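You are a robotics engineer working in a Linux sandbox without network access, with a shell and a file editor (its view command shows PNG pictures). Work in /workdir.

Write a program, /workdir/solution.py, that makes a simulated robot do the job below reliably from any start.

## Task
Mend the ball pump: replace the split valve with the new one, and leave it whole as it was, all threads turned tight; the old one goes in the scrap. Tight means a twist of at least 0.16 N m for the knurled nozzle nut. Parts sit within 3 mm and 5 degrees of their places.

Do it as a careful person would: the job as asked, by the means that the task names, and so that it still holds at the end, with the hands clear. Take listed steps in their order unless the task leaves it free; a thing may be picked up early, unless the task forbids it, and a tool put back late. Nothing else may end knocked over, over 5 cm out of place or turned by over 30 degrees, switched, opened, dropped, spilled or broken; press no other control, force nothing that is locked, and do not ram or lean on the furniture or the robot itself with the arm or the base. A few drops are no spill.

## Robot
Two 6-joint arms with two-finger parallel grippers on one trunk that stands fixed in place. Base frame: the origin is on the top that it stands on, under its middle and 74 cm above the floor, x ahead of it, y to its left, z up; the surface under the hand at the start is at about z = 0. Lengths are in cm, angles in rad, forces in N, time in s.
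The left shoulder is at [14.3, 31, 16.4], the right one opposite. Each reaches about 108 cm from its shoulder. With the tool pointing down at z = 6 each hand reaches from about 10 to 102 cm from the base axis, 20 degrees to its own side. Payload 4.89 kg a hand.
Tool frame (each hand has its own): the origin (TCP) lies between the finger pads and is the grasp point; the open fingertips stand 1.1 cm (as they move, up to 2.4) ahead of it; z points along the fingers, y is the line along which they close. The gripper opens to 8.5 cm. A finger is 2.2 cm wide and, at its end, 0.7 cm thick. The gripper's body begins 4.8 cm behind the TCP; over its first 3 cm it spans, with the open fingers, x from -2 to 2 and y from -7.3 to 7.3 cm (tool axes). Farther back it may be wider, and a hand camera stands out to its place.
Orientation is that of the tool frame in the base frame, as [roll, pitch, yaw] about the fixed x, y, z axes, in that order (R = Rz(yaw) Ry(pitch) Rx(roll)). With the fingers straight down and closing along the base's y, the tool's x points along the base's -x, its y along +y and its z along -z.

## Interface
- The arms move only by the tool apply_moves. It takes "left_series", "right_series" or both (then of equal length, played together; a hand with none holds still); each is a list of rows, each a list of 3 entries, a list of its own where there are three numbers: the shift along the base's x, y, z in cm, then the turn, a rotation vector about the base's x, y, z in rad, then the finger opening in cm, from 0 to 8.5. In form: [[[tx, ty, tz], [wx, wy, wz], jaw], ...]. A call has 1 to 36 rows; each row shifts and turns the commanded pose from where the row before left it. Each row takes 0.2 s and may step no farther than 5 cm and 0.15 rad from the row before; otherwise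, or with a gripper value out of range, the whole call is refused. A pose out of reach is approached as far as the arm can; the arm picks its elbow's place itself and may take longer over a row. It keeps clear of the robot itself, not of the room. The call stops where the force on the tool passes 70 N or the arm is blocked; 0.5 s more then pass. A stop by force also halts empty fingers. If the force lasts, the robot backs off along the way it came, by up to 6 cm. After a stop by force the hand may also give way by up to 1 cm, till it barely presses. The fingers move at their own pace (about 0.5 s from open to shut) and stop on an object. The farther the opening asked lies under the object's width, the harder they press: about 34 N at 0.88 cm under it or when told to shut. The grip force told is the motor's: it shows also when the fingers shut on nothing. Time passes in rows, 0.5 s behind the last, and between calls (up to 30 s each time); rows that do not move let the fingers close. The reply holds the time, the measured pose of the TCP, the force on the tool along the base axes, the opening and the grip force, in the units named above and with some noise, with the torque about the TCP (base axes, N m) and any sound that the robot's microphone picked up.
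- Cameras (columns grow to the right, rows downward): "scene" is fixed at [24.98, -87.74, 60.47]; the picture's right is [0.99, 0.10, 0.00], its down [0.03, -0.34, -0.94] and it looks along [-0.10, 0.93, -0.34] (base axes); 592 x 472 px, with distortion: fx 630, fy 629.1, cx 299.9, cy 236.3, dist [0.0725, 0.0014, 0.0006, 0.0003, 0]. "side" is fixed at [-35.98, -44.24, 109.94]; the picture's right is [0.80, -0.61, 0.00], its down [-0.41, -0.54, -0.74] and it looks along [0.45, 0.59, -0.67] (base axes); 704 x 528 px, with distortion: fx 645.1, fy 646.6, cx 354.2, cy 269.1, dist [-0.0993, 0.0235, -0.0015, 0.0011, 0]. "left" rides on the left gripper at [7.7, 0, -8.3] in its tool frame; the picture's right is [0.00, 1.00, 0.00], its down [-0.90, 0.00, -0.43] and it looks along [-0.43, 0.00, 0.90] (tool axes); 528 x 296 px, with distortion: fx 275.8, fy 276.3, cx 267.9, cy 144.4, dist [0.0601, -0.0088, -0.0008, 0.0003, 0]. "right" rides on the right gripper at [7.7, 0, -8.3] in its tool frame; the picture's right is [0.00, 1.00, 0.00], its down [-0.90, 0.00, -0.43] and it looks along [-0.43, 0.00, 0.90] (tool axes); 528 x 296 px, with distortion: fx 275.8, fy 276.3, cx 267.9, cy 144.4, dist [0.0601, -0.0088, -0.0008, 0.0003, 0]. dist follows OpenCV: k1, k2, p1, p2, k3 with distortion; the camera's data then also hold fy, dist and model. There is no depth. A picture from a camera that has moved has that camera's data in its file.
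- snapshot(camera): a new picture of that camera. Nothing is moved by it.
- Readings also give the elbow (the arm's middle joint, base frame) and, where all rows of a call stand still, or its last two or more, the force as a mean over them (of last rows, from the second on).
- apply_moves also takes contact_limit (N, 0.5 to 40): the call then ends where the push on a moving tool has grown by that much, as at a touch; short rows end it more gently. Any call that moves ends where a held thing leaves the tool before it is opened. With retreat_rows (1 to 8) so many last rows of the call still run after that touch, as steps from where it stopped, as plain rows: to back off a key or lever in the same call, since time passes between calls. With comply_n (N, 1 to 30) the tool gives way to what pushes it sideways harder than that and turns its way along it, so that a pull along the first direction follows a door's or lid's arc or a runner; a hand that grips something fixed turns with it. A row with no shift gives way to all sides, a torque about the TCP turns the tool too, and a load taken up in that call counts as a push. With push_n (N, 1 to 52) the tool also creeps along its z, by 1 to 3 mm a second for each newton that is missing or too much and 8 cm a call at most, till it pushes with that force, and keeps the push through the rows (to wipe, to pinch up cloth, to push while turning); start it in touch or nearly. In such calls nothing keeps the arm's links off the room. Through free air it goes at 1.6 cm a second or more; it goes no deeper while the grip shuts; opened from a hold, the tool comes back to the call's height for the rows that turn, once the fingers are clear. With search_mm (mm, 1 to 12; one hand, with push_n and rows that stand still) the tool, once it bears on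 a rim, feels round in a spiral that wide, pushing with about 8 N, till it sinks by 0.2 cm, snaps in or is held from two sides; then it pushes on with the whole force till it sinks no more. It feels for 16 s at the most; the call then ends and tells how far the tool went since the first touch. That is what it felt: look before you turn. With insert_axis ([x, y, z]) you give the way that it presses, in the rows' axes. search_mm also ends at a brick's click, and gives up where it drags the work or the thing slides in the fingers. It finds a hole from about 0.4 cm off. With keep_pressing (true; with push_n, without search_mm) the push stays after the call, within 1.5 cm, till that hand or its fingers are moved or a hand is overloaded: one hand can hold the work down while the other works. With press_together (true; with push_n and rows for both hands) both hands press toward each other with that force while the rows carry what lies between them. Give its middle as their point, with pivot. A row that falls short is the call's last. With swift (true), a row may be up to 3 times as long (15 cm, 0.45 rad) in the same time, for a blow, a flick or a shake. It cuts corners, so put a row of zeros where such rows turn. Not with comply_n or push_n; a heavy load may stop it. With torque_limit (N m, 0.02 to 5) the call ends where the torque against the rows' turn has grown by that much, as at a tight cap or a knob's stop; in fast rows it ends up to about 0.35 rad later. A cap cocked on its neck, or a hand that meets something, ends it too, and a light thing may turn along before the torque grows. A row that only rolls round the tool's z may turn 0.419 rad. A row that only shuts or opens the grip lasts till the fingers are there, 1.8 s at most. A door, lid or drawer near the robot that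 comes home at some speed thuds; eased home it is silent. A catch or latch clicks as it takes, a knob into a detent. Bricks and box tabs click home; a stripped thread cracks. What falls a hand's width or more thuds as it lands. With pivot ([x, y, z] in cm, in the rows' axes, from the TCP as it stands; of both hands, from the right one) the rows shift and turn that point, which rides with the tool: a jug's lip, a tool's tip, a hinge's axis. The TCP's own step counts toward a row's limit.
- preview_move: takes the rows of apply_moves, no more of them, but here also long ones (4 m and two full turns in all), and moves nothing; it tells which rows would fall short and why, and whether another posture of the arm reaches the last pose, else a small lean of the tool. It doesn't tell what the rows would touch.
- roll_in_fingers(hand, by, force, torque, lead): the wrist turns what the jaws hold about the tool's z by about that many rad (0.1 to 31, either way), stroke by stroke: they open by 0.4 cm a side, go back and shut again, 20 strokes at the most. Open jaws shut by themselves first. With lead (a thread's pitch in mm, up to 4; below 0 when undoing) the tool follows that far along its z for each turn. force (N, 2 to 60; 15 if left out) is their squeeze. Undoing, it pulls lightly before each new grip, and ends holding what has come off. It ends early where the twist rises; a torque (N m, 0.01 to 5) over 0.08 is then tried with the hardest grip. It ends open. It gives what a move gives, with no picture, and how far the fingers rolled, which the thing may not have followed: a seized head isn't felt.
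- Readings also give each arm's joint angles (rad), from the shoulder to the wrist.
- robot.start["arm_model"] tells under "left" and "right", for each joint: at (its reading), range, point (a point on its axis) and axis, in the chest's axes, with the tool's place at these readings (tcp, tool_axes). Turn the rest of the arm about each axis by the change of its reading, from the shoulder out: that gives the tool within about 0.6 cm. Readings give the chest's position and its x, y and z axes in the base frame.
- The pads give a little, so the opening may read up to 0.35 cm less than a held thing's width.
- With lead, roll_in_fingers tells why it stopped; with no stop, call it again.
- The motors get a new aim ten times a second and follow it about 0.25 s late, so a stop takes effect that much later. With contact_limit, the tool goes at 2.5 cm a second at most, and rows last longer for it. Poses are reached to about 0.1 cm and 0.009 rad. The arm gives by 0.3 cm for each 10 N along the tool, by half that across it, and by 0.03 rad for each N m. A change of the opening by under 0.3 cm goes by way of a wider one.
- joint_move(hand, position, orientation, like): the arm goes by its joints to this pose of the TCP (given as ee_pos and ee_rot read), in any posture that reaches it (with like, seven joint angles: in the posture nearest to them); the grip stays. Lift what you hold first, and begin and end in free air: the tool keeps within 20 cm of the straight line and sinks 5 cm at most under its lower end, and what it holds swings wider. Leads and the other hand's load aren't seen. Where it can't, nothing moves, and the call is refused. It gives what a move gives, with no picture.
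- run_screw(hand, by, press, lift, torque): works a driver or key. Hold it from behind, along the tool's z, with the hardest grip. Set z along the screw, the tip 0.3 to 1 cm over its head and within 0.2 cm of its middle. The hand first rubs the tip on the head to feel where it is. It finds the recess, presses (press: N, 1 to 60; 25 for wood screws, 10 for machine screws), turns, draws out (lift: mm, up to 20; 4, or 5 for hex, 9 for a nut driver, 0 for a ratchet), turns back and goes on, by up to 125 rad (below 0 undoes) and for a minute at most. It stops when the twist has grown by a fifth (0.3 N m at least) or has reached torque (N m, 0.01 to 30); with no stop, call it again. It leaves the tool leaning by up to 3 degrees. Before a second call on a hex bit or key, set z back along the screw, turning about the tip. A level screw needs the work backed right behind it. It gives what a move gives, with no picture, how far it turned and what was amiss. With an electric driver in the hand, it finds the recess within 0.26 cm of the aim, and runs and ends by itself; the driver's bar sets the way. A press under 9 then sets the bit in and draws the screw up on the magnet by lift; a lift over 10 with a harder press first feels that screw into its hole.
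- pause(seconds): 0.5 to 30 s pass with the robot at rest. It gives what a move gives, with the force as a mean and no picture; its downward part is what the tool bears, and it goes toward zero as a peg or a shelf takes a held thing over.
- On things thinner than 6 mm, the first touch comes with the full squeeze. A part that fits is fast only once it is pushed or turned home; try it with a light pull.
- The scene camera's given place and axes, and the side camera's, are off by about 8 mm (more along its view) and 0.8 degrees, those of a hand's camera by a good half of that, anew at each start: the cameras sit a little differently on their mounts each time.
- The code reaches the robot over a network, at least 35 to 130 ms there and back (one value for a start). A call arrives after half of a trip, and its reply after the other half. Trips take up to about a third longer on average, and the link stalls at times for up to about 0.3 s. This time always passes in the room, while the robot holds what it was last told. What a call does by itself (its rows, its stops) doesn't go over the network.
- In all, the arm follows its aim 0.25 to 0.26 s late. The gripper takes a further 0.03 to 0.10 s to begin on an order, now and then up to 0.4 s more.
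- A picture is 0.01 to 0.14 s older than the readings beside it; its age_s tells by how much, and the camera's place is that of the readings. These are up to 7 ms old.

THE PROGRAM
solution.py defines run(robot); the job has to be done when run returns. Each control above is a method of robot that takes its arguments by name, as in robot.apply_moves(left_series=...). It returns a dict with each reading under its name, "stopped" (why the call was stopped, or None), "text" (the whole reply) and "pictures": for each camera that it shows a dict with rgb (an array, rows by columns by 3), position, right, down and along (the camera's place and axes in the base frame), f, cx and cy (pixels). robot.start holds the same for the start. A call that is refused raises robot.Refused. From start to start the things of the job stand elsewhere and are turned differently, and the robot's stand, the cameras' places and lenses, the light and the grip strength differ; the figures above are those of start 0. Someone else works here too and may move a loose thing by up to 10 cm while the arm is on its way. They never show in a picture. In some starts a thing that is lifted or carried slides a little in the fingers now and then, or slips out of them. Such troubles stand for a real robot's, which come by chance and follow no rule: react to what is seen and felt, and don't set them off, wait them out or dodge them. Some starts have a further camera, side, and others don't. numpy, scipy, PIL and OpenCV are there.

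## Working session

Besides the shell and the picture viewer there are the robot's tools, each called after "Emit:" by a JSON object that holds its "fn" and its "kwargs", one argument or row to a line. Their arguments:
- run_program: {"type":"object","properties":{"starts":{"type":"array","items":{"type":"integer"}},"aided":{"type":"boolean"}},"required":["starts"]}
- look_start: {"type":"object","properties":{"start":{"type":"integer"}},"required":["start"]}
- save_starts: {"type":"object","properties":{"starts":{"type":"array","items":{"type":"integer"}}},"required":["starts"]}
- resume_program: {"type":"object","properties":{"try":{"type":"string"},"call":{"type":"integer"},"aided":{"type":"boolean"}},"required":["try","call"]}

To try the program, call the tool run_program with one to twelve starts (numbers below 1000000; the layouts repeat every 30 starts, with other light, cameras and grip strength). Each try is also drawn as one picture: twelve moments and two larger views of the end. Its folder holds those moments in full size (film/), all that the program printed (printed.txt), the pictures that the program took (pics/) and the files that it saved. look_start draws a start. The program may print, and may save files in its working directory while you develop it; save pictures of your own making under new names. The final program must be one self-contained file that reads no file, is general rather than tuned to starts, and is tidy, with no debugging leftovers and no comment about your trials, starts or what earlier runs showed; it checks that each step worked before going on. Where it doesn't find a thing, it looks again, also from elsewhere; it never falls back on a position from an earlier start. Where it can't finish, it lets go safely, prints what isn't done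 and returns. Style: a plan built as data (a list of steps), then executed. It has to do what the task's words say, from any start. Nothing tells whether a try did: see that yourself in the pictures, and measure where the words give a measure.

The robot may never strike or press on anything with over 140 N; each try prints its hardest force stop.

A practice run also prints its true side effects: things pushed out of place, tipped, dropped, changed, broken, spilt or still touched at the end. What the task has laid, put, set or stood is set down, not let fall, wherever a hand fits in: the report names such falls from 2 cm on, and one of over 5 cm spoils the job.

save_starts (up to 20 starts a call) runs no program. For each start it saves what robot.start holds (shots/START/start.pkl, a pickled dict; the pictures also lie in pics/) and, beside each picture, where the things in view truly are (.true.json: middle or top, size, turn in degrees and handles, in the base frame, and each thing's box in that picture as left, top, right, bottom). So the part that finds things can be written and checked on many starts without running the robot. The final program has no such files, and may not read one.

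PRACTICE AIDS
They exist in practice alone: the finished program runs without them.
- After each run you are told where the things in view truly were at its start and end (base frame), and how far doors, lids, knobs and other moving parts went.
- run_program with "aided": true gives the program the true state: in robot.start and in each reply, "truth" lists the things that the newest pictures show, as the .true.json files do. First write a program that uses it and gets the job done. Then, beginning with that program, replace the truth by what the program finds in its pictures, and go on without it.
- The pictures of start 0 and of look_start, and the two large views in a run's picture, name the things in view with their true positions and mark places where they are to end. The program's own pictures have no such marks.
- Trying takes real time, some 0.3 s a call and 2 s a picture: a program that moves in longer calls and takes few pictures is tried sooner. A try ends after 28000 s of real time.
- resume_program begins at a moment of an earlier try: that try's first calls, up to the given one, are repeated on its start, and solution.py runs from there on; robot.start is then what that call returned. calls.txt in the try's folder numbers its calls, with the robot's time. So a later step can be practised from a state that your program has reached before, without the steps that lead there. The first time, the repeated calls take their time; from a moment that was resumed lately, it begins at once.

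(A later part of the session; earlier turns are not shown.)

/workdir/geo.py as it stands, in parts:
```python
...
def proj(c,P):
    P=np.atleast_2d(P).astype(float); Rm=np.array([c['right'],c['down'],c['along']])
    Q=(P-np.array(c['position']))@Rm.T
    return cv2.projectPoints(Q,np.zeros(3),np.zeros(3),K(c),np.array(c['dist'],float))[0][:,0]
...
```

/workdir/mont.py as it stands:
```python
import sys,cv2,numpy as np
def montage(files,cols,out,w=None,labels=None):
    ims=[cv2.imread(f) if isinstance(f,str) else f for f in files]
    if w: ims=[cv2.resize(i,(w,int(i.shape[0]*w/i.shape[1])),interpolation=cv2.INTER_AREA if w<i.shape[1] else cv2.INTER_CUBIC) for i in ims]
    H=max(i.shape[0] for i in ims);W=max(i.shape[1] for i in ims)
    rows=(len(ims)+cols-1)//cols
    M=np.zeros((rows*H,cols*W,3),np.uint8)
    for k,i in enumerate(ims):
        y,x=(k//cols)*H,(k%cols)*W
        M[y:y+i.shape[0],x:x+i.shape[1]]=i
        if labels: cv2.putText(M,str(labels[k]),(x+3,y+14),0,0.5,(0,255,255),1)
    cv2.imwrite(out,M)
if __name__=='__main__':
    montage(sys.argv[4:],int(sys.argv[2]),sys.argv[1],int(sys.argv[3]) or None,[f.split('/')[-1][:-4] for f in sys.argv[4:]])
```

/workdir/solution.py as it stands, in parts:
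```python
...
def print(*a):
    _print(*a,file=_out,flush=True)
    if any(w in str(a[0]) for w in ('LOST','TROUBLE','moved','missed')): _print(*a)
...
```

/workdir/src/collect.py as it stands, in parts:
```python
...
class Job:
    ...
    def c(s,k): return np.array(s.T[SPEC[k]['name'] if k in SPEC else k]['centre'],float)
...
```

```bash
cd /workdir; grep -v "heading\|   no " runs/013_start15/out.txt | tail -22; echo; grep -v "heading\|   no " runs/013_start17/out.txt | cut -c1-200 | tail -50; python3 - <<'E'
import pickle
for s in (15,17):
    L=pickle.load(open(f'/workdir/runs/013_start{s}/log.pkl','rb')); print(len(L))
E
```

```text
park True [-44.1   27.37  53.78] 
    gripped nut inhand [-0.12 -0.05  1.96] tilt 0 w 3.27 t 57.3
   roll  -6.283 5 [17.02 19.91 17.01] 104.1
   roll  -12.008 6 [17.04 20.06 17.84] 171.8
   roll it has come off its thread and is still held -2.793 2 [16.99 20.01 18.41] 179.8
    undone inhand [0.03 0.01 2.61] tilt 1 w 3.23 t 179.8
   F [0.7 0.9 0.2]
    lifted nut inhand [ 0.05 -0.06  2.6 ] tilt 1 w 3.23 t 183.0
    above spot nut inhand [0.04 0.03 2.56] tilt 1 w 3.23 t 188.5
    down nut inhand [-0.   -0.01  2.57] tilt 0 w 3.23 t 190.9
    gripped nozzle inhand [0.05 0.03 0.53] tilt 0 w 1.91 t 206.9
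   F [-0.3  0.2  0. ]
    lifted nozzle inhand [-0.09 -0.07  3.71] tilt 0 w 0.86 t 209.7
LOST nozzle stopped in row 10 (right hand): the held thing left the tool; the commanded pose is now the measured one
{'name': 'pump nozzle', 'centre': [17.0, 20.1, 17.3], 'size': [2.3, 2.3, 4.9], 'yaw': -93.0, 'tilt': 0, 'foot_top_z': [14.8, 19.7]}
TROUBLE lost
real 379.7457733154297

park True [-43.91  27.3   53.58] 
    gripped nut inhand [0.04 0.04 1.5 ] tilt 1 w 3.25 t 58.2
   roll  -6.283 5 [17.05 20.04 16.54] 105.4
   roll  -12.008 6 [17.07 20.01 17.11] 172.6
   roll it has come off its thread and is still held -2.793 2 [17.06 20.05 17.7 ] 180.6
    undone inhand [0.02 0.04 1.9 ] tilt 1 w 3.25 t 180.6
   F [ 0.6  0.  -0.3]
    lifted nut inhand [ 0.06 -0.03  1.83] tilt 1 w 3.25 t 184.1
    above spot nut inhand [0.02 0.03 1.89] tilt 1 w 3.25 t 189.5
    down nut inhand [-0.01 -0.07  1.88] tilt 1 w 3.25 t 192.6
    gripped nozzle inhand [-0.01  0.03  0.48] tilt 0 w 1.88 t 208.9
   F [ 0.4  0.2 -0.1]
    lifted nozzle inhand [-0.02 -0.04  0.54] tilt 0 w 1.88 t 211.5
   go failed [24.   -6.    8.98] [23.64 -5.52  9.12] 
    above spot nozzle inhand [-0.02 -0.06  0.52] tilt 0 w 1.88 t 214.6
    down nozzle inhand [-0.06 -0.04  0.48] tilt 0 w 1.88 t 218.1
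    gripped old inhand [ 0.04 -0.03  2.45] tilt 0 w 1.4 t 235.2
   F [0.3 0.4 0.1]
    lifted old inhand [0.08 0.03 2.41] tilt 0 w 1.4 t 237.7
    above spot old inhand [ 0.03 -0.01  2.44] tilt 0 w 1.4 t 240.3
    down old inhand [ 0.07 -0.02  2.44] tilt 0 w 1.4 t 243.7
    gripped new inhand [-0.01  0.02  2.67] tilt 1 w 1.37 t 260.9
    lifted new inhand [-0.01 -0.02  2.67] tilt 1 w 1.37 t 262.1
    over pump new inhand [-0.02  0.03  2.68] tilt 1 w 1.37 t 264.5
    at pump new inhand [-0.05  0.02  2.71] tilt 1 w 1.37 t 265.9
   descent [ 0.1  -0.03  1.  ] stopped in row 8 (right hand): the force on the tool changed
   search [ 0.12 -0.18  0.06] 271.6 stopped in row 5 (right hand): it sank and bears again, or i
    seated new inhand [-0.08  0.03  2.61] tilt 1 w 1.37 t 271.6
    gripped nozzle inhand [0.14 0.03 0.5 ] tilt 0 w 1.88 t 289.3
    lifted nozzle inhand [0.11 0.01 0.53] tilt 0 w 1.88 t 290.6
    over pump nozzle inhand [29.27  0.2  21.55] tilt 96 w 0.94 t 293.6
LOST nozzle 
{'name': 'pump nozzle', 'centre': [16.8, -9.3, 0.9], 'size': [2.3, 2.3, 4.9], 'yaw': 23.0, 'tilt': 96, 'foot_top_z': [-0.6, 2.5]}
TROUBLE lost
real 544.4938423633575
25
57
```

```bash
cd /workdir; python3 - <<'E'
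import pickle,glob,numpy as np
np.set_printoptions(precision=2,suppress=True)
N={'nut':'knurled nozzle nut','nozzle':'pump nozzle','old':'split valve','new':'valve'}
for d in sorted(glob.glob('runs/01[23]_*')):
    L=pickle.load(open(d+'/log.pkl','rb')); out=[]; ref=None
    for l in L:
        if l['held']:
            t=[t for t in l['truth'] if t['name']==N[l['held']]]
            if not t: continue
            p,R=l['pose']; v=(np.array(t[0]['centre'])-p)@R
            if l['tag'].startswith('gripped') or l['tag']=='undone' or ref is None: ref=v
            elif np.linalg.norm(v-ref)>0.17 or t[0]['tilt']>4: out.append((l['tag'],v-ref,t[0]['tilt']))
    print(d,out)
E
```

```text
runs/012_start11 [('above spot old', array([-0.01,  0.06,  0.02]), 12), ('down old', array([-0.01,  0.06,  0.  ]), 12)]
runs/012_start14 [('above spot old', array([ 0.05, -0.02,  0.  ]), 11), ('down old', array([ 0.  ,  0.01, -0.  ]), 11), ('tight', array([0.04, 0.01, 0.2 ]), 0)]
runs/012_start3 [('above spot old', array([ 0.01, -0.04,  0.03]), 11), ('down old', array([ 0.04, -0.04, -0.04]), 11)]
runs/012_start4 []
runs/012_start6 [('above spot old', array([ 0.09,  0.01, -0.  ]), 11), ('down old', array([ 0.05, -0.01, -0.01]), 11), ('tight', array([-0.04, -0.05,  0.18]), 0)]
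runs/012_start8 []
runs/013_start1 [('above spot nozzle', array([-0.01,  0.01,  0.24]), 0), ('down nozzle', array([0.01, 0.01, 0.2 ]), 0), ('over pump nut', array([ 0.  , -0.02, -0.33]), 0), ('at pump nut', array([-0.02, -0.  , -0.36]), 0), ('seated nut', array([-0.03,  0.02, -0.38]), 1)]
runs/013_start10 [('tight', array([-0.11, -0.04,  0.19]), 0)]
runs/013_start12 [('lifted nut', array([ 0.02, -0.08, -0.29]), 1), ('above spot nut', array([-0.06,  0.02,  0.44]), 0), ('down nut', array([-0.02,  0.02,  0.42]), 0), ('over pump nozzle', array([-0.09, -0.04,  0.3 ]), 0), ('at pump nozzle', array([-0.02,  0.01,  0.33]), 0), ('seated nozzle', array([ 0.03, -0.02,  0.18]), 0)]
runs/013_start13 [('tight', array([-0.14,  0.01,  0.12]), 0)]
runs/013_start15 [('lifted nozzle', array([-0.14, -0.1 ,  3.18]), 0)]
runs/013_start16 [('above spot old', array([-0.01,  0.06, -0.05]), 11), ('down old', array([-0.01,  0.02, -0.03]), 11)]
runs/013_start17 [('over pump nozzle', array([29.13,  0.17, 21.05]), 96)]
runs/013_start18 [('above spot old', array([ 0.03, -0.09, -0.02]), 12), ('down old', array([ 0.07, -0.08, -0.04]), 11), ('tight', array([0.09, 0.03, 0.3 ]), 0)]
runs/013_start2 [('lifted nozzle', array([-0.09, -0.03,  1.  ]), 0), ('above spot nozzle', array([-0.07,  0.04,  1.01]), 0), ('down nozzle', array([-0.05,  0.06,  0.86]), 0), ('above spot old', array([ 0.04, -0.04, -0.04]), 11), ('down old', array([ 0.05,  0.01, -0.02]), 11), ('over pump nozzle', array([-0.05,  0.02,  0.34]), 0), ('at pump nozzle', array([-0.07,  0.01,  0.35]), 0), ('seated nozzle', array([-0.02, -0.05,  0.29]), 1), ('seated nut', array([-0.01,  0.01, -0.2 ]), 0)]
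runs/013_start5 [('lifted nut', array([-0.07,  0.01, -0.28]), 2), ('above spot nut', array([-0.03,  0.02, -0.27]), 1), ('down nut', array([-0.06, -0.01, -0.23]), 1), ('tight', array([-0.2 , -0.04,  0.09]), 0)]
runs/013_start7 [('above spot old', array([-0.  ,  0.06, -0.  ]), 11), ('down old', array([ 0.04, -0.  , -0.02]), 11)]
runs/013_start9 [('above spot nozzle', array([ 0.08, -0.06,  0.29]), 0), ('down nozzle', array([ 0.06, -0.04,  0.29]), 0)]
```

```bash
cd /workdir; python3 - <<'E'
import pickle,glob,numpy as np
from mont import montage
I=[];N=[]
for d in sorted(glob.glob('runs/01[23]_*')):
    L=pickle.load(open(d+'/log.pkl','rb')); I.append(L[2]['pic']['rgb'][:,:,::-1].copy()); N.append(d[9:])
    if d.endswith('start17'): X=[L[-1]['pic']['rgb'][:,:,::-1].copy(),L[-2]['pic']['rgb'][:,:,::-1].copy()]
montage(I+X,4,'v/a.png',420,N+['lost17','over pump 17'])
E
```

```text
(no output)
```

View /workdir/v/a.png

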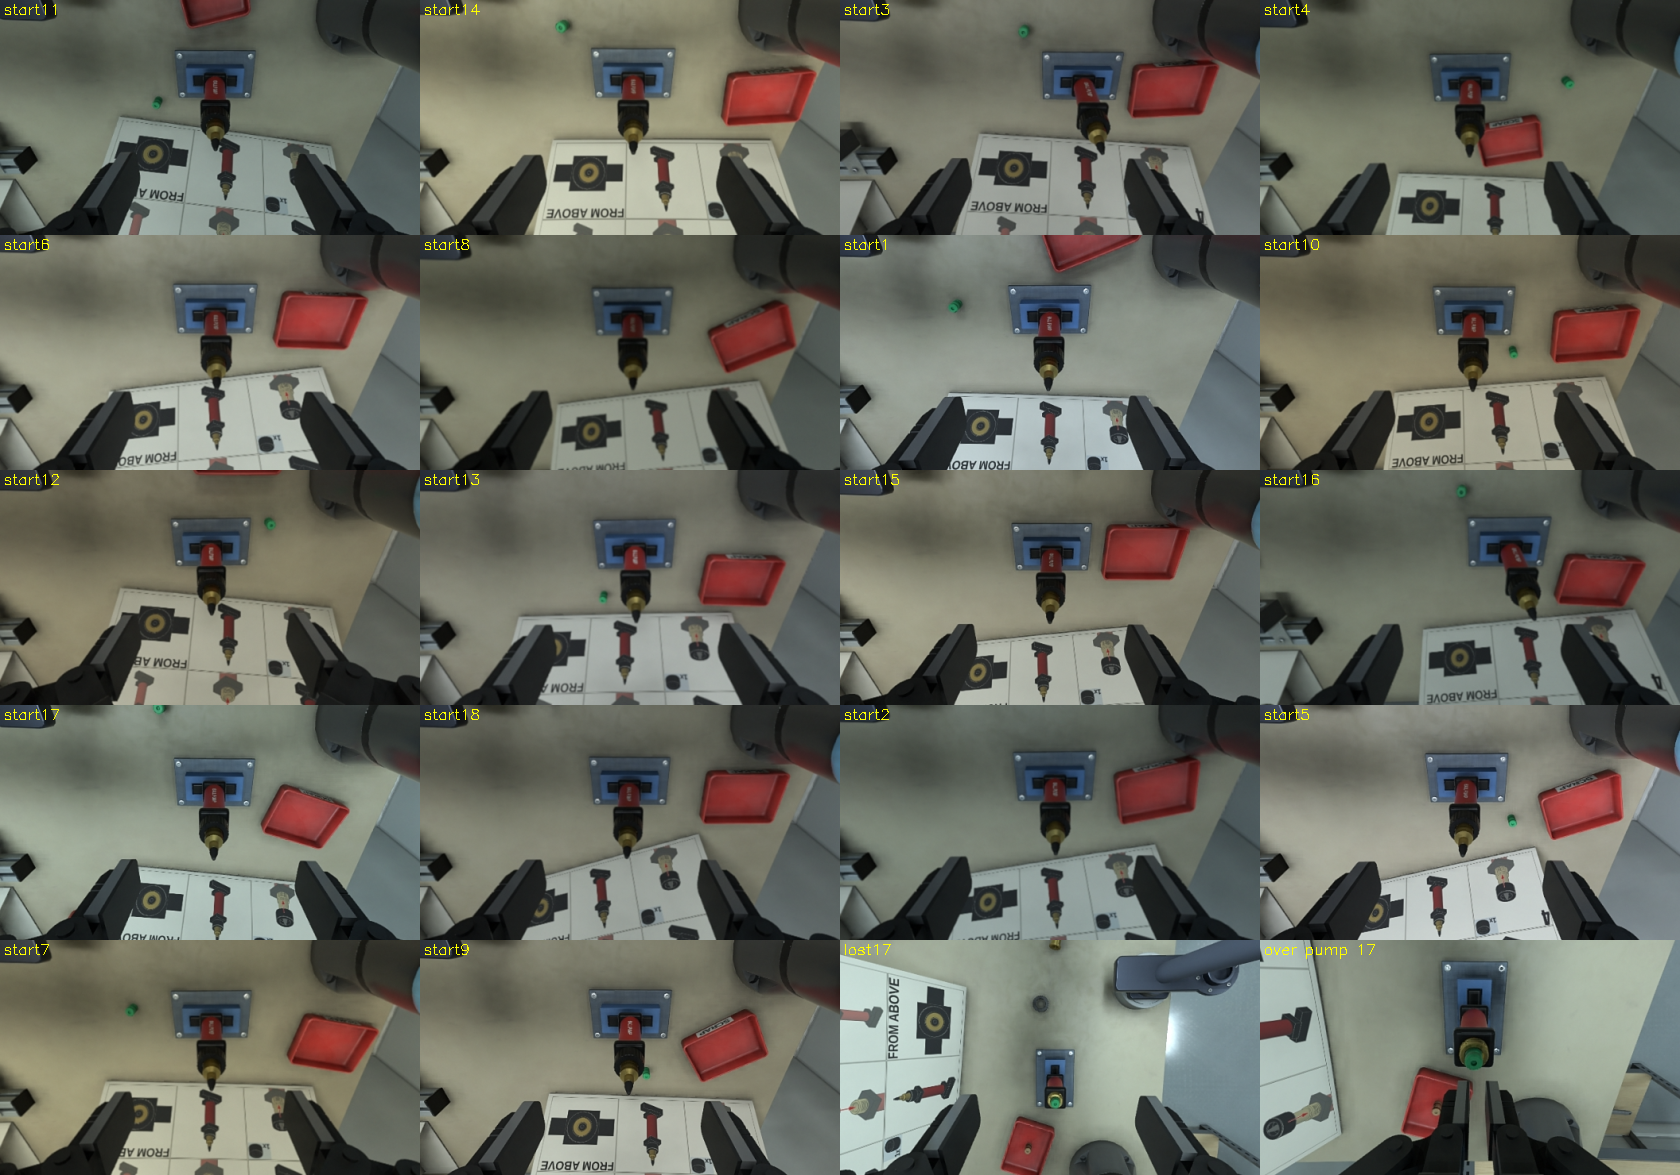

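```bash
cd /workdir; cat > logs.py <<'E'
import pickle,glob,numpy as np
np.set_printoptions(precision=2,suppress=True,linewidth=200)
DIRS=sorted(glob.glob('/workdir/runs/01[23]_*'))
NAME={'nut':'knurled nozzle nut','nozzle':'pump nozzle','old':'split valve','new':'valve'}
def load(d): return pickle.load(open(d+'/log.pkl','rb'))
E
python3 - <<'E'
from logs import *
from scipy.spatial.transform import Rotation
rel=[];tags=[]
for d in DIRS:
    for l in load(d):
        p,R=l['pose'];c=l['pic']; C=np.array([c['right'],c['down'],c['along']]).T
        rel.append(np.r_[(c['position']-p)@R,Rotation.from_matrix(R.T@C).as_rotvec()]);tags.append((d[-8:],l['tag']))
rel=np.array(rel); m=np.median(rel,0); np.set_printoptions(precision=4); print(m, Rotation.from_rotvec(m[3:]).as_matrix())
e=np.linalg.norm(rel[:,:3]-m[:3],axis=1); print(np.percentile(e,[50,75,90,95,99,100]))
for i in np.argsort(-e)[:14]: print(tags[i],rel[i]-m)
E
grep -h "go failed" runs/01[23]_*/out.txt runs/012_*/printed.txt | head -20
```

```text
[ 7.7044  0.0313 -8.2365 -0.3486 -0.349   1.5425] [[-0.     -0.9027 -0.4303]
 [ 1.      0.0001 -0.0002]
 [ 0.0003 -0.4303  0.9027]]
[0.0898 0.1226 0.1442 0.1542 0.1676 0.189 ]
('2_start6', 'at pump new') [ 0.1024 -0.1586  0.0084 -0.0016  0.0005 -0.0014]
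('_start14', 'inspect new') [ 0.0211 -0.1808 -0.0055 -0.0012  0.0025 -0.0021]
('_start13', 'left nut') [-0.0623 -0.1665  0.0131  0.0003  0.0009 -0.0012]
('_start12', 'survey') [-0.0827 -0.1529 -0.0359  0.0014 -0.0007  0.0002]
('_start14', 'near old') [-0.032  -0.1658  0.052  -0.0025  0.0009 -0.0023]
('_start12', 'gripped nut') [-0.1155 -0.1319  0.0163  0.0017 -0.0012 -0.0004]
('_start12', 'open nut') [-0.1155 -0.1319  0.0163  0.0017 -0.0011 -0.0005]
('2_start6', 'inspect no nozzle') [ 0.1316 -0.1141  0.0098 -0.0026 -0.0009 -0.0002]
('3_start9', 'lifted nut') [-0.1223 -0.1182  0.0303 -0.0006  0.0011  0.0001]
('3_start7', 'inspect nut') [-0.071  -0.1508  0.0358 -0.0008  0.0017 -0.0001]
('_start12', 'put nut') [-0.0917 -0.1433  0.0016  0.0026 -0.0023 -0.0012]
('_start12', 'hover nut') [-0.0815 -0.1458  0.0215  0.0005 -0.0015 -0.0008]
('2_start6', 'survey') [ 0.0352 -0.1573  0.0462 -0.0009  0.0003 -0.0015]
('_start12', 'put nozzle') [-0.079  -0.1459 -0.0227  0.0013  0.0003 -0.0014]
   go failed [24.   -6.    8.98] [23.64 -5.52  9.12] 
   go failed [28.3 23.  12.8] [28.74 22.92 12.91] 
   go failed [17.9  -4.   11.68] [17.61 -4.04 11.33] 
   go failed [20.    4.    8.68] [20.42  3.97  8.89] 
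   go failed [17.   20.01 21.93] [16.81 19.95 21.51] 
   go failed [19.8   4.2  11.68] [19.87  4.17 12.16] 
```

```bash
cd /workdir; python3 - <<'E'
from logs import *
from scipy.spatial.transform import Rotation
np.set_printoptions(precision=3)
M=np.array([[0,-0.9027,-0.4303],[1,0,0],[0,-0.4303,0.9027]])
for d in DIRS[:9]:
    E=[];T=[];A=[];Y=[]
    for l in load(d):
        p,R=l['pose'];c=l['pic']; C=np.array([c['right'],c['down'],c['along']]).T
        E.append(c['position']-R@[7.7,0,-8.3]-p); T.append(E[-1]@R); A.append(Rotation.from_matrix(C@M.T@R.T).as_rotvec())
    E=np.array(E);T=np.array(T);A=np.array(A)
    print(d[-8:],'base',E.mean(0),E.std(0),'tool',T.mean(0),T.std(0),'rot',A.mean(0)*57.3,A.std(0)*57.3)
E
```

```text
_start11 base [-0.043 -0.058 -0.055] [0.018 0.018 0.016] tool [0.041 0.039 0.053] [0.038 0.035 0.019] rot [-0.031 -0.017 -0.014] [0.034 0.036 0.033]
_start14 base [ 0.107  0.015 -0.078] [0.018 0.015 0.017] tool [ 0.004 -0.088  0.075] [0.05  0.048 0.019] rot [-0.     0.053  0.114] [0.047 0.037 0.044]
2_start3 base [ 0.092 -0.018 -0.068] [0.019 0.015 0.015] tool [ 0.03  -0.074  0.063] [0.042 0.043 0.018] rot [-0.001 -0.058 -0.008] [0.038 0.036 0.036]
2_start4 base [-0.057 -0.055 -0.058] [0.018 0.02  0.017] tool [0.035 0.052 0.055] [0.038 0.042 0.023] rot [0.075 0.055 0.024] [0.036 0.036 0.033]
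2_start6 base [ 0.091 -0.06  -0.079] [0.015 0.017 0.019] tool [ 0.063 -0.063  0.071] [0.051 0.056 0.022] rot [0.065 0.002 0.03 ] [0.036 0.037 0.035]
2_start8 base [-0.068  0.038 -0.049] [0.018 0.017 0.017] tool [-0.045  0.05   0.049] [0.03  0.036 0.016] rot [ 0.077 -0.074 -0.016] [0.037 0.03  0.038]
3_start1 base [-0.073  0.023 -0.048] [0.016 0.018 0.017] tool [-0.029  0.061  0.05 ] [0.026 0.031 0.018] rot [-0.023 -0.053 -0.071] [0.035 0.033 0.033]
_start10 base [-0.076  0.044 -0.057] [0.016 0.018 0.016] tool [-0.046  0.058  0.061] [0.032 0.038 0.017] rot [ 0.058 -0.032 -0.14 ] [0.028 0.031 0.045]
_start12 base [ 0.089  0.058 -0.069] [0.018 0.019 0.018] tool [-0.031 -0.075  0.069] [0.059 0.045 0.019] rot [-0.031 -0.128  0.008] [0.041 0.04  0.033]
```

```bash
cd /workdir; grep -l "go failed" runs/01[23]_*/out.txt runs/012_*/printed.txt; grep -B3 -A2 "go failed" runs/013_start9/out.txt runs/013_start17/out.txt | cut -c1-220; sed -n 55,70p runs/013_start17/calls.txt | cut -c1-300
```

```text
runs/013_start17/out.txt
runs/013_start9/out.txt
runs/012_start11/printed.txt
runs/012_start8/printed.txt
runs/013_start9/out.txt-    above spot old inhand [-0.05 -0.01  2.62] tilt 0 w 1.39 t 237.6
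runs/013_start9/out.txt-    down old inhand [-0.03  0.02  2.61] tilt 0 w 1.39 t 240.9
runs/013_start9/out.txt-   heading 1.62 lean 0.0 room 2.7
runs/013_start9/out.txt:   go failed [28.3 23.  12.8] [28.74 22.92 12.91] 
runs/013_start9/out.txt-    gripped new inhand [ 0.05 -0.04  3.08] tilt 3 w 1.41 t 257.5
runs/013_start9/out.txt-    lifted new inhand [-0.03 -0.08  3.02] tilt 3 w 1.41 t 258.7
--
runs/013_start17/out.txt-   F [ 0.4  0.2 -0.1]
runs/013_start17/out.txt-    lifted nozzle inhand [-0.02 -0.04  0.54] tilt 0 w 1.88 t 211.5
runs/013_start17/out.txt-   heading 1.62 lean 0.0 room 7.5
runs/013_start17/out.txt:   go failed [24.   -6.    8.98] [23.64 -5.52  9.12] 
runs/013_start17/out.txt-    above spot nozzle inhand [-0.02 -0.06  0.52] tilt 0 w 1.88 t 214.6
runs/013_start17/out.txt-    down nozzle inhand [-0.06 -0.04  0.48] tilt 0 w 1.88 t 218.1
55 207.2 s apply_moves
56 207.3 s snapshot
57 208.9 s apply_moves
58 208.9 s snapshot
59 211.5 s apply_moves
60 211.5 s snapshot
61 211.8 s preview_move
62 214.6 s apply_moves
63 214.6 s snapshot
64 215.8 s apply_moves
65 218.1 s apply_moves
66 218.1 s snapshot
67 219.9 s apply_moves
68 221.3 s apply_moves
69 221.3 s snapshot
70 223.9 s apply_moves
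```

```bash
cd /workdir; python3 - <<'E'
from logs import *
for d,a,b in (('013_start17',22,28),('013_start9',38,44)):
    L=load('runs/'+d)
    for l in L[a:b]: print(l['tag'],l['pose'][0])
E
```

```text
gripped nozzle [17.03 19.99 17.78]
lifted nozzle [17.06 20.08 20.94]
above spot nozzle [23.64 -5.52  9.12]
down nozzle [24.06 -6.36  2.98]
put nozzle [23.89 -6.24 12.01]
inspect no nozzle [17.34 15.66 23.18]
inspect empty [18.93 19.26 24.13]
hover new [28.74 22.92 12.91]
near new [27.99 23.11  6.79]
open new [28.16 23.03  4.26]
gripped new [28.16 23.03  4.28]
lifted new [28.13 23.05  9.12]
```

```bash
cd /workdir; cat > ba.py <<'E'
from logs import *
import cv2,time,itertools,sys
from scipy.optimize import least_squares
from scipy.spatial.transform import Rotation
def turn(v): return Rotation.from_rotvec(v).as_matrix()
def feats(c):
    g=cv2.cvtColor(c['rgb'],cv2.COLOR_RGB2GRAY); g=cv2.GaussianBlur(g,(0,0),0.6)
    g=np.clip(np.sqrt(g/np.percentile(g,98))*240,0,255).astype(np.uint8)
    m=np.full(g.shape,255,np.uint8); m[190:,:175]=0; m[190:,352:]=0
    k,d=cv2.SIFT_create(contrastThreshold=0.02,enable_precise_upscale=True).detectAndCompute(g,m)
    K=np.array([[c['f'],0,c['cx']],[0,c['fy'],c['cy']],[0,0,1]])
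    u=cv2.undistortPoints(np.array([q.pt for q in k]).reshape(-1,1,2),K,c['dist'])[:,0]
    u=np.c_[u,np.ones(len(u))]; d=np.sqrt(d/d.sum(1,keepdims=True))
    return u/np.linalg.norm(u,axis=1,keepdims=True),d
def calib(pics,pos=None,verbose=False):
    F=[feats(c) for c in pics]; C=np.array([np.c_[c['right'],c['down'],c['along']] for c in pics]); P=np.array([c['position'] for c in pics]) if pos is None else pos
    I=[];J=[];U=[];V=[]
    for i,j in itertools.combinations(range(len(pics)),2):
        S=F[i][1]@F[j][1].T; D=np.sqrt(np.maximum(2-2*S,0)); o=np.argsort(D,1)[:,:2]; r=np.arange(len(D))
        ok=(D[r,o[:,0]]<0.85*D[r,o[:,1]])&(D.argmin(0)[o[:,0]]==r)
        I+=[i]*ok.sum();J+=[j]*ok.sum();U.append(F[i][0][ok]);V.append(F[j][0][o[ok,0]])
    I=np.array(I);J=np.array(J);U=np.vstack(U);V=np.vstack(V)
    def tri(m):
        R=C@turn(m[3:]); p=P+C@m[:3]
        a=np.einsum('nij,nj->ni',R[I],U);b=np.einsum('nij,nj->ni',R[J],V); n=np.cross(a,b); s=np.linalg.norm(n,axis=1); d=p[J]-p[I]
        ta=np.einsum('ni,ni->n',np.cross(d,b),n)/s**2; tb=np.einsum('ni,ni->n',np.cross(d,a),n)/s**2
        return 276*np.einsum('ni,ni->n',d,n)/s/np.hypot(ta,tb),ta,tb,p[I]+a*ta[:,None],s
    m=np.zeros(6)
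    for gate,sc in ((12,2),(3,0.7),(1.5,0.4)):
        e,ta,tb,X,s=tri(m); ok=(abs(e)<gate)&(ta>8)&(tb>8)&(X[:,2]>-2)&(X[:,2]<30)&(s>0.1)
        f=least_squares(lambda m:np.r_[tri(m)[0][ok],m[:3]/0.5*0.3,m[3:]/0.008*0.3],m,loss='cauchy',f_scale=sc); m=f.x
    sd=np.sqrt(np.diag(np.linalg.inv(f.jac.T@f.jac)))*0.4
    return m,ok.sum(),np.median(abs(tri(m)[0][ok])),sd,X[ok]
if __name__=='__main__':
  np.set_printoptions(precision=3)
  for d in DIRS[:8]:
    L=load(d); t=time.time()
    for idx in ([1,2,3,4,5],[0,1,2,3,4,5,6,7],[17,18,19,23,27,28,37,38,44,48,49]):
        m,n,e,sd,X=calib([L[i]['pic'] for i in idx])
        print(d[-8:],m[:3],m[3:]*57.3,n,'%.2f'%e,sd[:3],sd[3:]*57.3,'%.1f'%(time.time()-t))
E
python3 ba.py
```

```text
_start11 [-0.189  0.112 -0.281] [ 0.012 -0.041 -0.384] 304 0.14 [0.047 0.068 0.136] [0.097 0.067 0.121] 0.2
_start11 [-0.203  0.166 -0.263] [ 0.093 -0.006 -0.431] 462 0.19 [0.036 0.048 0.069] [0.065 0.05  0.061] 0.6
_start11 [-0.219  0.259 -0.394] [ 0.086 -0.03  -0.356] 854 0.20 [0.036 0.05  0.063] [0.099 0.067 0.046] 1.2
_start14 [-0.049  0.262  1.342] [ 0.048  0.346 -0.71 ] 303 0.12 [0.048 0.071 0.146] [0.095 0.068 0.116] 0.2
_start14 [-0.094  0.224  0.997] [-0.04   0.404 -0.533] 443 0.19 [0.049 0.058 0.07 ] [0.074 0.066 0.056] 0.6
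_start14 [-0.345  0.443  1.131] [ 0.379  0.821 -0.353] 684 0.19 [0.068 0.081 0.069] [0.127 0.108 0.093] 1.2
2_start3 [ 0.284 -0.178 -0.157] [-0.025  0.19  -0.096] 292 0.12 [0.059 0.079 0.157] [0.105 0.083 0.115] 0.2
2_start3 [ 0.242 -0.174 -0.417] [-0.013  0.293 -0.31 ] 410 0.17 [0.039 0.052 0.057] [0.067 0.053 0.051] 0.5
2_start3 [ 0.119  0.002 -0.235] [ 0.28   0.508 -0.107] 763 0.18 [0.056 0.062 0.066] [0.107 0.1   0.068] 1.0
2_start4 [ 0.416 -0.42  -0.281] [ 0.023 -0.048  0.623] 119 0.16 [0.086 0.111 0.345] [0.126 0.121 0.169] 0.1
2_start4 [ 0.38  -0.382 -0.065] [0.098 0.01  0.538] 252 0.22 [0.034 0.073 0.079] [0.086 0.049 0.071] 0.4
2_start4 [-0.512  0.807 -0.146] [1.603 1.071 1.4  ] 435 0.35 [0.033 0.111 0.146] [0.224 0.07  0.063] 0.9
2_start6 [-0.185  0.134  0.621] [ 0.038  0.031 -0.034] 296 0.12 [0.08  0.087 0.193] [0.106 0.099 0.13 ] 0.2
2_start6 [-0.181  0.112  0.587] [ 0.006  0.024 -0.104] 492 0.16 [0.046 0.049 0.055] [0.059 0.059 0.05 ] 0.5
2_start6 [-0.25   0.016  0.557] [-0.048  0.172 -0.186] 907 0.16 [0.039 0.067 0.049] [0.116 0.08  0.073] 1.0
2_start8 [-0.113 -0.202 -0.021] [-0.169  0.445  0.326] 162 0.17 [0.056 0.09  0.278] [0.121 0.09  0.163] 0.1
2_start8 [ 0.172 -0.018 -0.041] [0.053 0.15  0.098] 284 0.19 [0.029 0.067 0.076] [0.082 0.045 0.065] 0.4
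2_start8 [-0.598  1.284  0.003] [1.594 0.919 1.462] 418 0.21 [0.048 0.079 0.092] [0.144 0.092 0.074] 0.8
3_start1 [ 0.435 -0.26   0.934] [-0.249  0.016  0.213] 201 0.12 [0.046 0.085 0.234] [0.101 0.079 0.119] 0.1
3_start1 [ 0.355 -0.21   0.284] [-0.227  0.185  0.23 ] 337 0.17 [0.04  0.051 0.061] [0.062 0.054 0.055] 0.4
3_start1 [ 0.288 -0.402  0.155] [-0.541  0.308  0.256] 610 0.22 [0.027 0.056 0.087] [0.12  0.059 0.042] 0.9
_start10 [ 0.054 -0.052 -0.269] [-0.111 -0.345  0.07 ] 257 0.10 [0.048 0.065 0.208] [0.082 0.073 0.129] 0.2
_start10 [0.098 0.078 0.028] [ 0.097 -0.361 -0.188] 436 0.21 [0.046 0.056 0.07 ] [0.071 0.062 0.056] 0.4
_start10 [-0.168  0.387  0.05 ] [ 0.372 -0.214  0.229] 770 0.23 [0.029 0.076 0.075] [0.117 0.054 0.077] 0.9
```

```bash
cd /workdir; python3 - <<'E'
from logs import *
import cv2
from mont import montage
I=[]
for d,i in ((0,1),(0,2),(0,11),(0,36),(3,1),(3,2),(3,11),(3,7),(5,1),(5,2),(5,11),(5,7)):
    l=load(DIRS[d])[i]; from geo import proj
    c=proj(l['pic'],[17,20 if d!=2 else 25,0.5])[0].astype(int)
    r=int(276*9/np.linalg.norm(l['pic']['position']-[17,20,0]))
    im=cv2.getRectSubPix(l['pic']['rgb'][:,:,::-1].copy(),(2*r,2*r),(float(c[0]),float(c[1])))
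    I.append(cv2.resize(im,(380,380),interpolation=cv2.INTER_CUBIC))
montage(I,4,'v/a.png')
E
```

```text
(no output)
```

View /workdir/v/a.png

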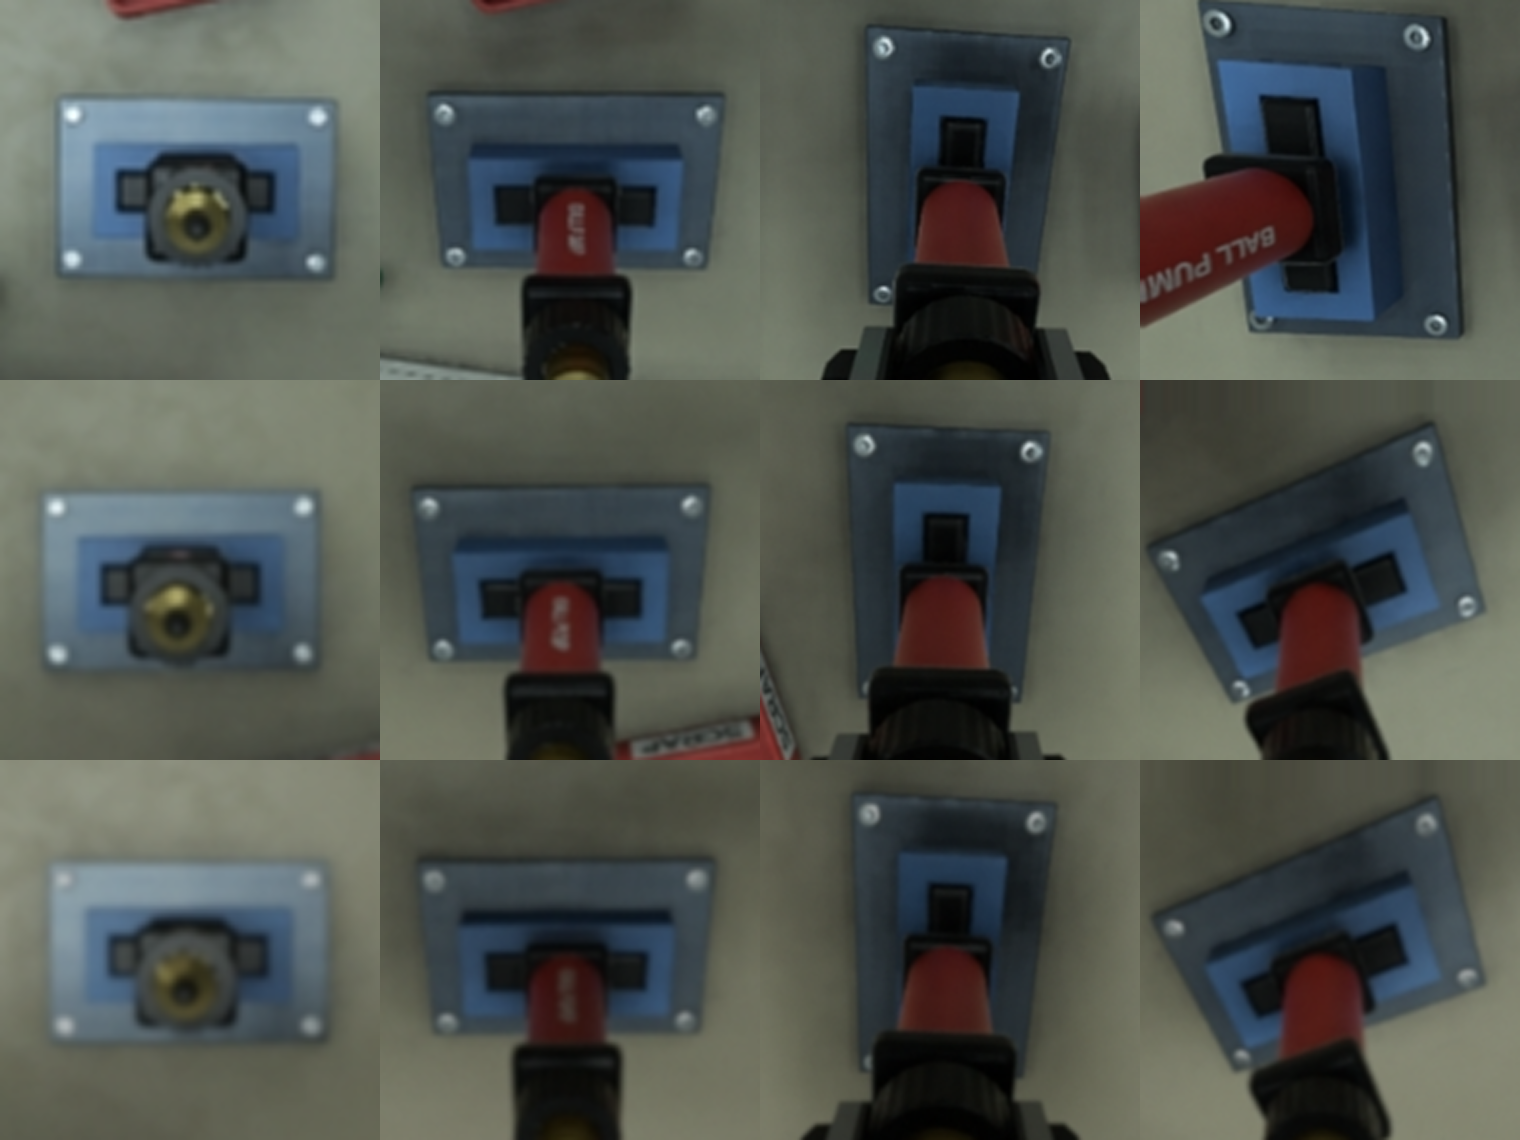

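```bash
cd /workdir; cat > ref.py <<'E'
from logs import *
import cv2,sys
from scipy.optimize import least_squares
from scipy.spatial.transform import Rotation
def turn(v): return Rotation.from_rotvec(v).as_matrix()
def project(c,m,X):
    C=np.c_[c['right'],c['down'],c['along']]; q=(X-c['position']-C@m[:3])@(C@turn(m[3:6])); x=q[...,0]/q[...,2];y=q[...,1]/q[...,2]; r=x*x+y*y; k1,k2,p1,p2,_=c['dist']
    g=1+k1*r+k2*r*r
    return np.stack([c['f']*(x*g+2*p1*x*y+p2*(r+2*x*x))+c['cx'],c['fy']*(y*g+p1*(r+2*y*y)+2*p2*x*y)+c['cy']],-1)
def screws(P,a=3.45,b=5.85,z=0.45): return np.array([[P[0]+i*a,P[1]+j*b,z] for i in(-1,1) for j in(-1,1)])
def find(c,m,X,rad):
    g=c['rgb'].astype(np.float32)[...,:2].mean(2); s=0.04; n=int((rad+0.7)/s); t=np.arange(-n,n+1)*s
    G=np.stack(np.meshgrid(t,t,[0]),-1)[:,:,0]+X; uv=project(c,m,G).astype(np.float32)
    if uv.min()<0 or uv[...,0].max()>527 or uv[...,1].max()>295: return None
    im=cv2.remap(g,uv[...,0],uv[...,1],cv2.INTER_CUBIC)
    k=np.arange(-17,18)*s; r=np.hypot(*np.meshgrid(k,k)); T=np.clip((0.42-r)/0.12+0.5,0,1).astype(np.float32)
    M=cv2.matchTemplate(im,T,cv2.TM_CCOEFF_NORMED); _,v,_,(x,y)=cv2.minMaxLoc(M)
    if v<0.7 or min(x,y)<1 or max(x,y)>len(M)-2: return None
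    dx=(M[y,x-1]-M[y,x+1])/(2*(M[y,x-1]+M[y,x+1]-2*v)); dy=(M[y-1,x]-M[y+1,x])/(2*(M[y-1,x]+M[y+1,x]-2*v))
    return project(c,m,X+[(x+dx+17-n)*s,(y+dy+17-n)*s,0])
def reference(L,verbose=False,idx=None):
    P=np.array(L[1]['known']['pump nozzle']['centre'][:2]).round(); x=np.r_[np.zeros(6),P,3.45,5.85,0.45]
    for rad in (1.0,0.5,0.3):
        O=[]
        for i,l in enumerate(L):
            if idx and i not in idx: continue
            for k,X in enumerate(screws(x[6:8],*x[8:])):
                if (X-l['pic']['position'])@l['pic']['along']<5: continue
                u=find(l['pic'],x,X,rad)
                if u is not None: O.append((i,k,u))
        def res(x):
            S=screws(x[6:8],*x[8:]); return np.concatenate([project(L[i]['pic'],x,S[k])-u for i,k,u in O])
        x=least_squares(res,x,loss='cauchy',f_scale=0.4).x
    r=res(x).reshape(-1,2)
    if verbose:
        for i in sorted({o[0] for o in O}): q=r[[o[0]==i for o in O]]; print(i,L[i]['tag'],len(q),q.mean(0),q.std(0),L[i]['pic']['age_s'])
    return x,np.median(abs(r)),len(O)
if __name__=='__main__':
    np.set_printoptions(precision=3); R={}
    for d in DIRS:
        L=load(d); x,e,n=reference(L,d.endswith('start4')); print(d[-8:],x[:3],x[3:6]*57.3,x[6:],'%.2f'%e,n); R[d]=x
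    pickle.dump(R,open('ref.pkl','wb'))
E
python3 ref.py
```

```text
_start11 [-0.251  0.095 -0.146] [-0.048  0.035 -0.319] [16.955 19.879  3.41   5.681  0.779] 0.14 134
_start14 [0.02  0.139 0.962] [-0.186  0.206 -0.277] [17.072 19.96   3.413  5.681  0.684] 0.17 136
2_start3 [ 0.215 -0.201 -0.342] [-0.093  0.35  -0.232] [17.109 24.921  3.409  5.681  0.745] 0.15 140
0 lookout 3 [-0.045  0.22 ] [0.075 0.178] 0.028
1 survey 4 [ 0.086 -0.013] [0.098 0.107] 0.05
2 survey 4 [-0.144  0.156] [0.1   0.087] 0.05
3 survey 3 [0.04  0.119] [0.004 0.108] 0.051
4 survey 4 [-0.118 -0.231] [0.148 0.204] 0.051
5 survey 4 [0.147 0.072] [0.168 0.13 ] 0.052
7 inspect start 4 [-0.249 -0.046] [0.139 0.187] 0.025
8 hover nut 4 [-0.023  0.136] [0.064 0.187] 0.028
9 near nut 3 [ 0.271 -0.151] [0.179 0.042] 0.022
10 open nut 2 [ 0.066 -0.129] [0.015 0.077] 0.036
11 gripped nut 2 [ 0.013 -0.093] [0.163 0.112] 0.039
12 undone 3 [0.383 0.282] [0.028 0.134] 0.042
13 lifted nut 3 [0.14  0.079] [0.148 0.095] 0.05
16 put nut 1 [ 0.302 -0.121] [0. 0.] 0.033
17 inspect no nut 1 [0.125 0.119] [0. 0.] 0.033
18 inspect no nut 4 [-0.309 -0.067] [0.142 0.209] 0.039
19 hover nozzle 4 [-0.052 -0.021] [0.114 0.099] 0.042
20 near nozzle 4 [0.192 0.03 ] [0.349 0.138] 0.046
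21 open nozzle 2 [-0.16   0.104] [0.201 0.068] 0.045
22 gripped nozzle 2 [-0.131  0.219] [0.155 0.1  ] 0.049
23 lifted nozzle 4 [-0.012  0.009] [0.451 0.242] 0.047
28 inspect no nozzle 4 [-0.205 -0.032] [0.192 0.19 ] 0.042
29 hover old 4 [ 0.091 -0.106] [0.047 0.126] 0.031
30 near old 4 [ 0.148 -0.06 ] [0.361 0.19 ] 0.045
31 open old 2 [-0.107  0.312] [0.119 0.089] 0.044
32 gripped old 2 [-0.111  0.374] [0.08  0.096] 0.024
33 lifted old 3 [0.358 0.035] [0.386 0.102] 0.023
36 put old 1 [-0.083 -0.136] [0. 0.] 0.048
37 inspect empty 1 [0.36  0.341] [0. 0.] 0.024
38 inspect empty 4 [-0.099 -0.026] [0.23  0.146] 0.02
44 over pump new 2 [-0.231 -0.162] [0.02  0.294] 0.039
47 left new 2 [0.302 0.32 ] [0.127 0.053] 0.033
48 inspect new 1 [-0.076 -0.039] [0. 0.] 0.038
49 inspect new 4 [-0.122 -0.335] [0.158 0.235] 0.034
55 over pump nozzle 3 [ 0.035 -0.096] [0.098 0.086] 0.04
56 at pump nozzle 3 [0.159 0.06 ] [0.015 0.133] 0.044
57 seated nozzle 3 [-0.04   0.147] [0.14  0.205] 0.051
58 left nozzle 4 [ 0.383 -0.161] [0.142 0.106] 0.047
59 inspect nozzle 1 [0.219 0.43 ] [0. 0.] 0.026
60 inspect nozzle 4 [-0.188 -0.241] [0.113 0.193] 0.032
61 hover nut 1 [ 0.368 -0.006] [0. 0.] 0.038
66 over pump nut 4 [0.05  0.127] [0.06  0.103] 0.019
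67 at pump nut 4 [ 0.193 -0.089] [0.341 0.135] 0.033
68 seated nut 2 [0.104 0.102] [0.108 0.15 ] 0.046
69 tight 3 [-0.498  0.012] [0.123 0.096] 0.036
70 left nut 4 [ 0.187 -0.129] [0.676 0.098] 0.045
72 inspect nut 4 [ 0.18  -0.167] [0.198 0.215] 0.045
2_start4 [ 0.44  -0.345 -0.215] [ 0.056 -0.055  0.511] [16.891 19.924  3.402  5.675  0.742] 0.15 139
2_start6 [-0.203  0.04   0.652] [-0.13   0.019 -0.06 ] [17.087 19.924  3.406  5.677  0.715] 0.14 143
2_start8 [ 0.124 -0.022 -0.076] [-0.012  0.224  0.2  ] [16.998 20.024  3.388  5.669  0.688] 0.17 148
3_start1 [ 0.332 -0.309  0.206] [-0.427  0.237  0.294] [16.942 19.967  3.413  5.689  0.804] 0.11 111
_start10 [-0.021 -0.028  0.234] [-0.1   -0.188 -0.417] [16.924 20.031  3.411  5.688  0.719] 0.15 134
_start12 [-0.014  0.342 -0.869] [-0.218  0.21   0.901] [17.128 19.983  3.411  5.691  0.617] 0.13 146
_start13 [-0.081  0.131  0.386] [-0.018 -0.192  0.615] [16.887 19.847  3.408  5.671  0.706] 0.15 152
_start15 [ 0.255 -0.115 -0.77 ] [-0.029 -0.19  -0.236] [17.072 19.861  3.41   5.695  0.716] 0.13 68
_start16 [-0.402 -0.014  0.141] [-0.515 -0.071  0.011] [17.018 24.862  3.409  5.683  0.681] 0.14 150
_start17 [-0.232  0.087 -0.209] [ 0.273 -0.017 -0.518] [16.951 20.044  3.41   5.69   0.818] 0.13 109
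_start18 [ 0.614 -0.029 -0.468] [-0.006  0.175 -0.106] [16.972 19.831  3.403  5.677  0.754] 0.15 141
3_start2 [0.158 0.124 0.36 ] [-0.664 -0.265  0.482] [16.921 19.801  3.402  5.679  0.699] 0.15 138
3_start5 [0.568 0.027 0.383] [-0.214  0.125  0.368] [16.972 20.049  3.405  5.701  0.777] 0.15 124
3_start7 [ 0.219  0.058 -0.667] [-0.234  0.193  0.481] [16.941 20.036  3.406  5.681  0.681] 0.13 138
3_start9 [ 0.477 -0.356 -0.077] [-0.35   0.411 -0.006] [16.881 19.947  3.42   5.701  0.726] 0.13 119
```

```bash
cd /workdir; cat > prof.py <<'E'
from logs import *
from ref import project
from mont import montage
import cv2,sys
REF=pickle.load(open('ref.pkl','rb'))
def side(l,m,P,z0,z1,half=2.2,k=110):
    # picture laid onto the upright plane through the axis, facing the camera
    c=l['pic']; d=c['position'][:2]-P[:2]; d/=np.linalg.norm(d); s=np.array([-d[1],d[0],0])
    u=np.arange(-half,half,1/k); z=np.arange(z1,z0,-1/k)
    G=np.array([P[0],P[1],0])+u[None,:,None]*s+z[:,None,None]*np.array([0,0,1.])
    uv=project(c,m,G).astype(np.float32); im=cv2.remap(c['rgb'][:,:,::-1].copy(),uv[...,0],uv[...,1],cv2.INTER_CUBIC)
    im=(255*(im/255.)**0.7).astype(np.uint8)
    for h in np.arange(np.ceil(z0*2)/2,z1,0.5):
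        y=int((z1-h)*k); cv2.line(im,(0,y),(25,y),(0,255,255),1); cv2.putText(im,'%.1f'%h,(27,y+4),0,0.4,(0,255,255))
        for r in (-1.5,-1,-0.5,0,0.5,1,1.5): cv2.circle(im,(int((r+half)*k),y),1,(255,255,0),-1)
    return im
if __name__=='__main__':
  I=[]
  for d in ('013_start17','012_start14'):
    D='/workdir/runs/'+d; L=load(D); m=REF[D]; P=m[6:8]
    for tag in ('inspect start','inspect no nut','inspect no nozzle','inspect new'):
        l=[l for l in L if l['tag']==tag][0]; I.append(side(l,m,P,12,20.3,k=85,half=2.3))
  montage(I,4,'v/a.png')
E
python3 prof.py
```

```text
(no output)
```

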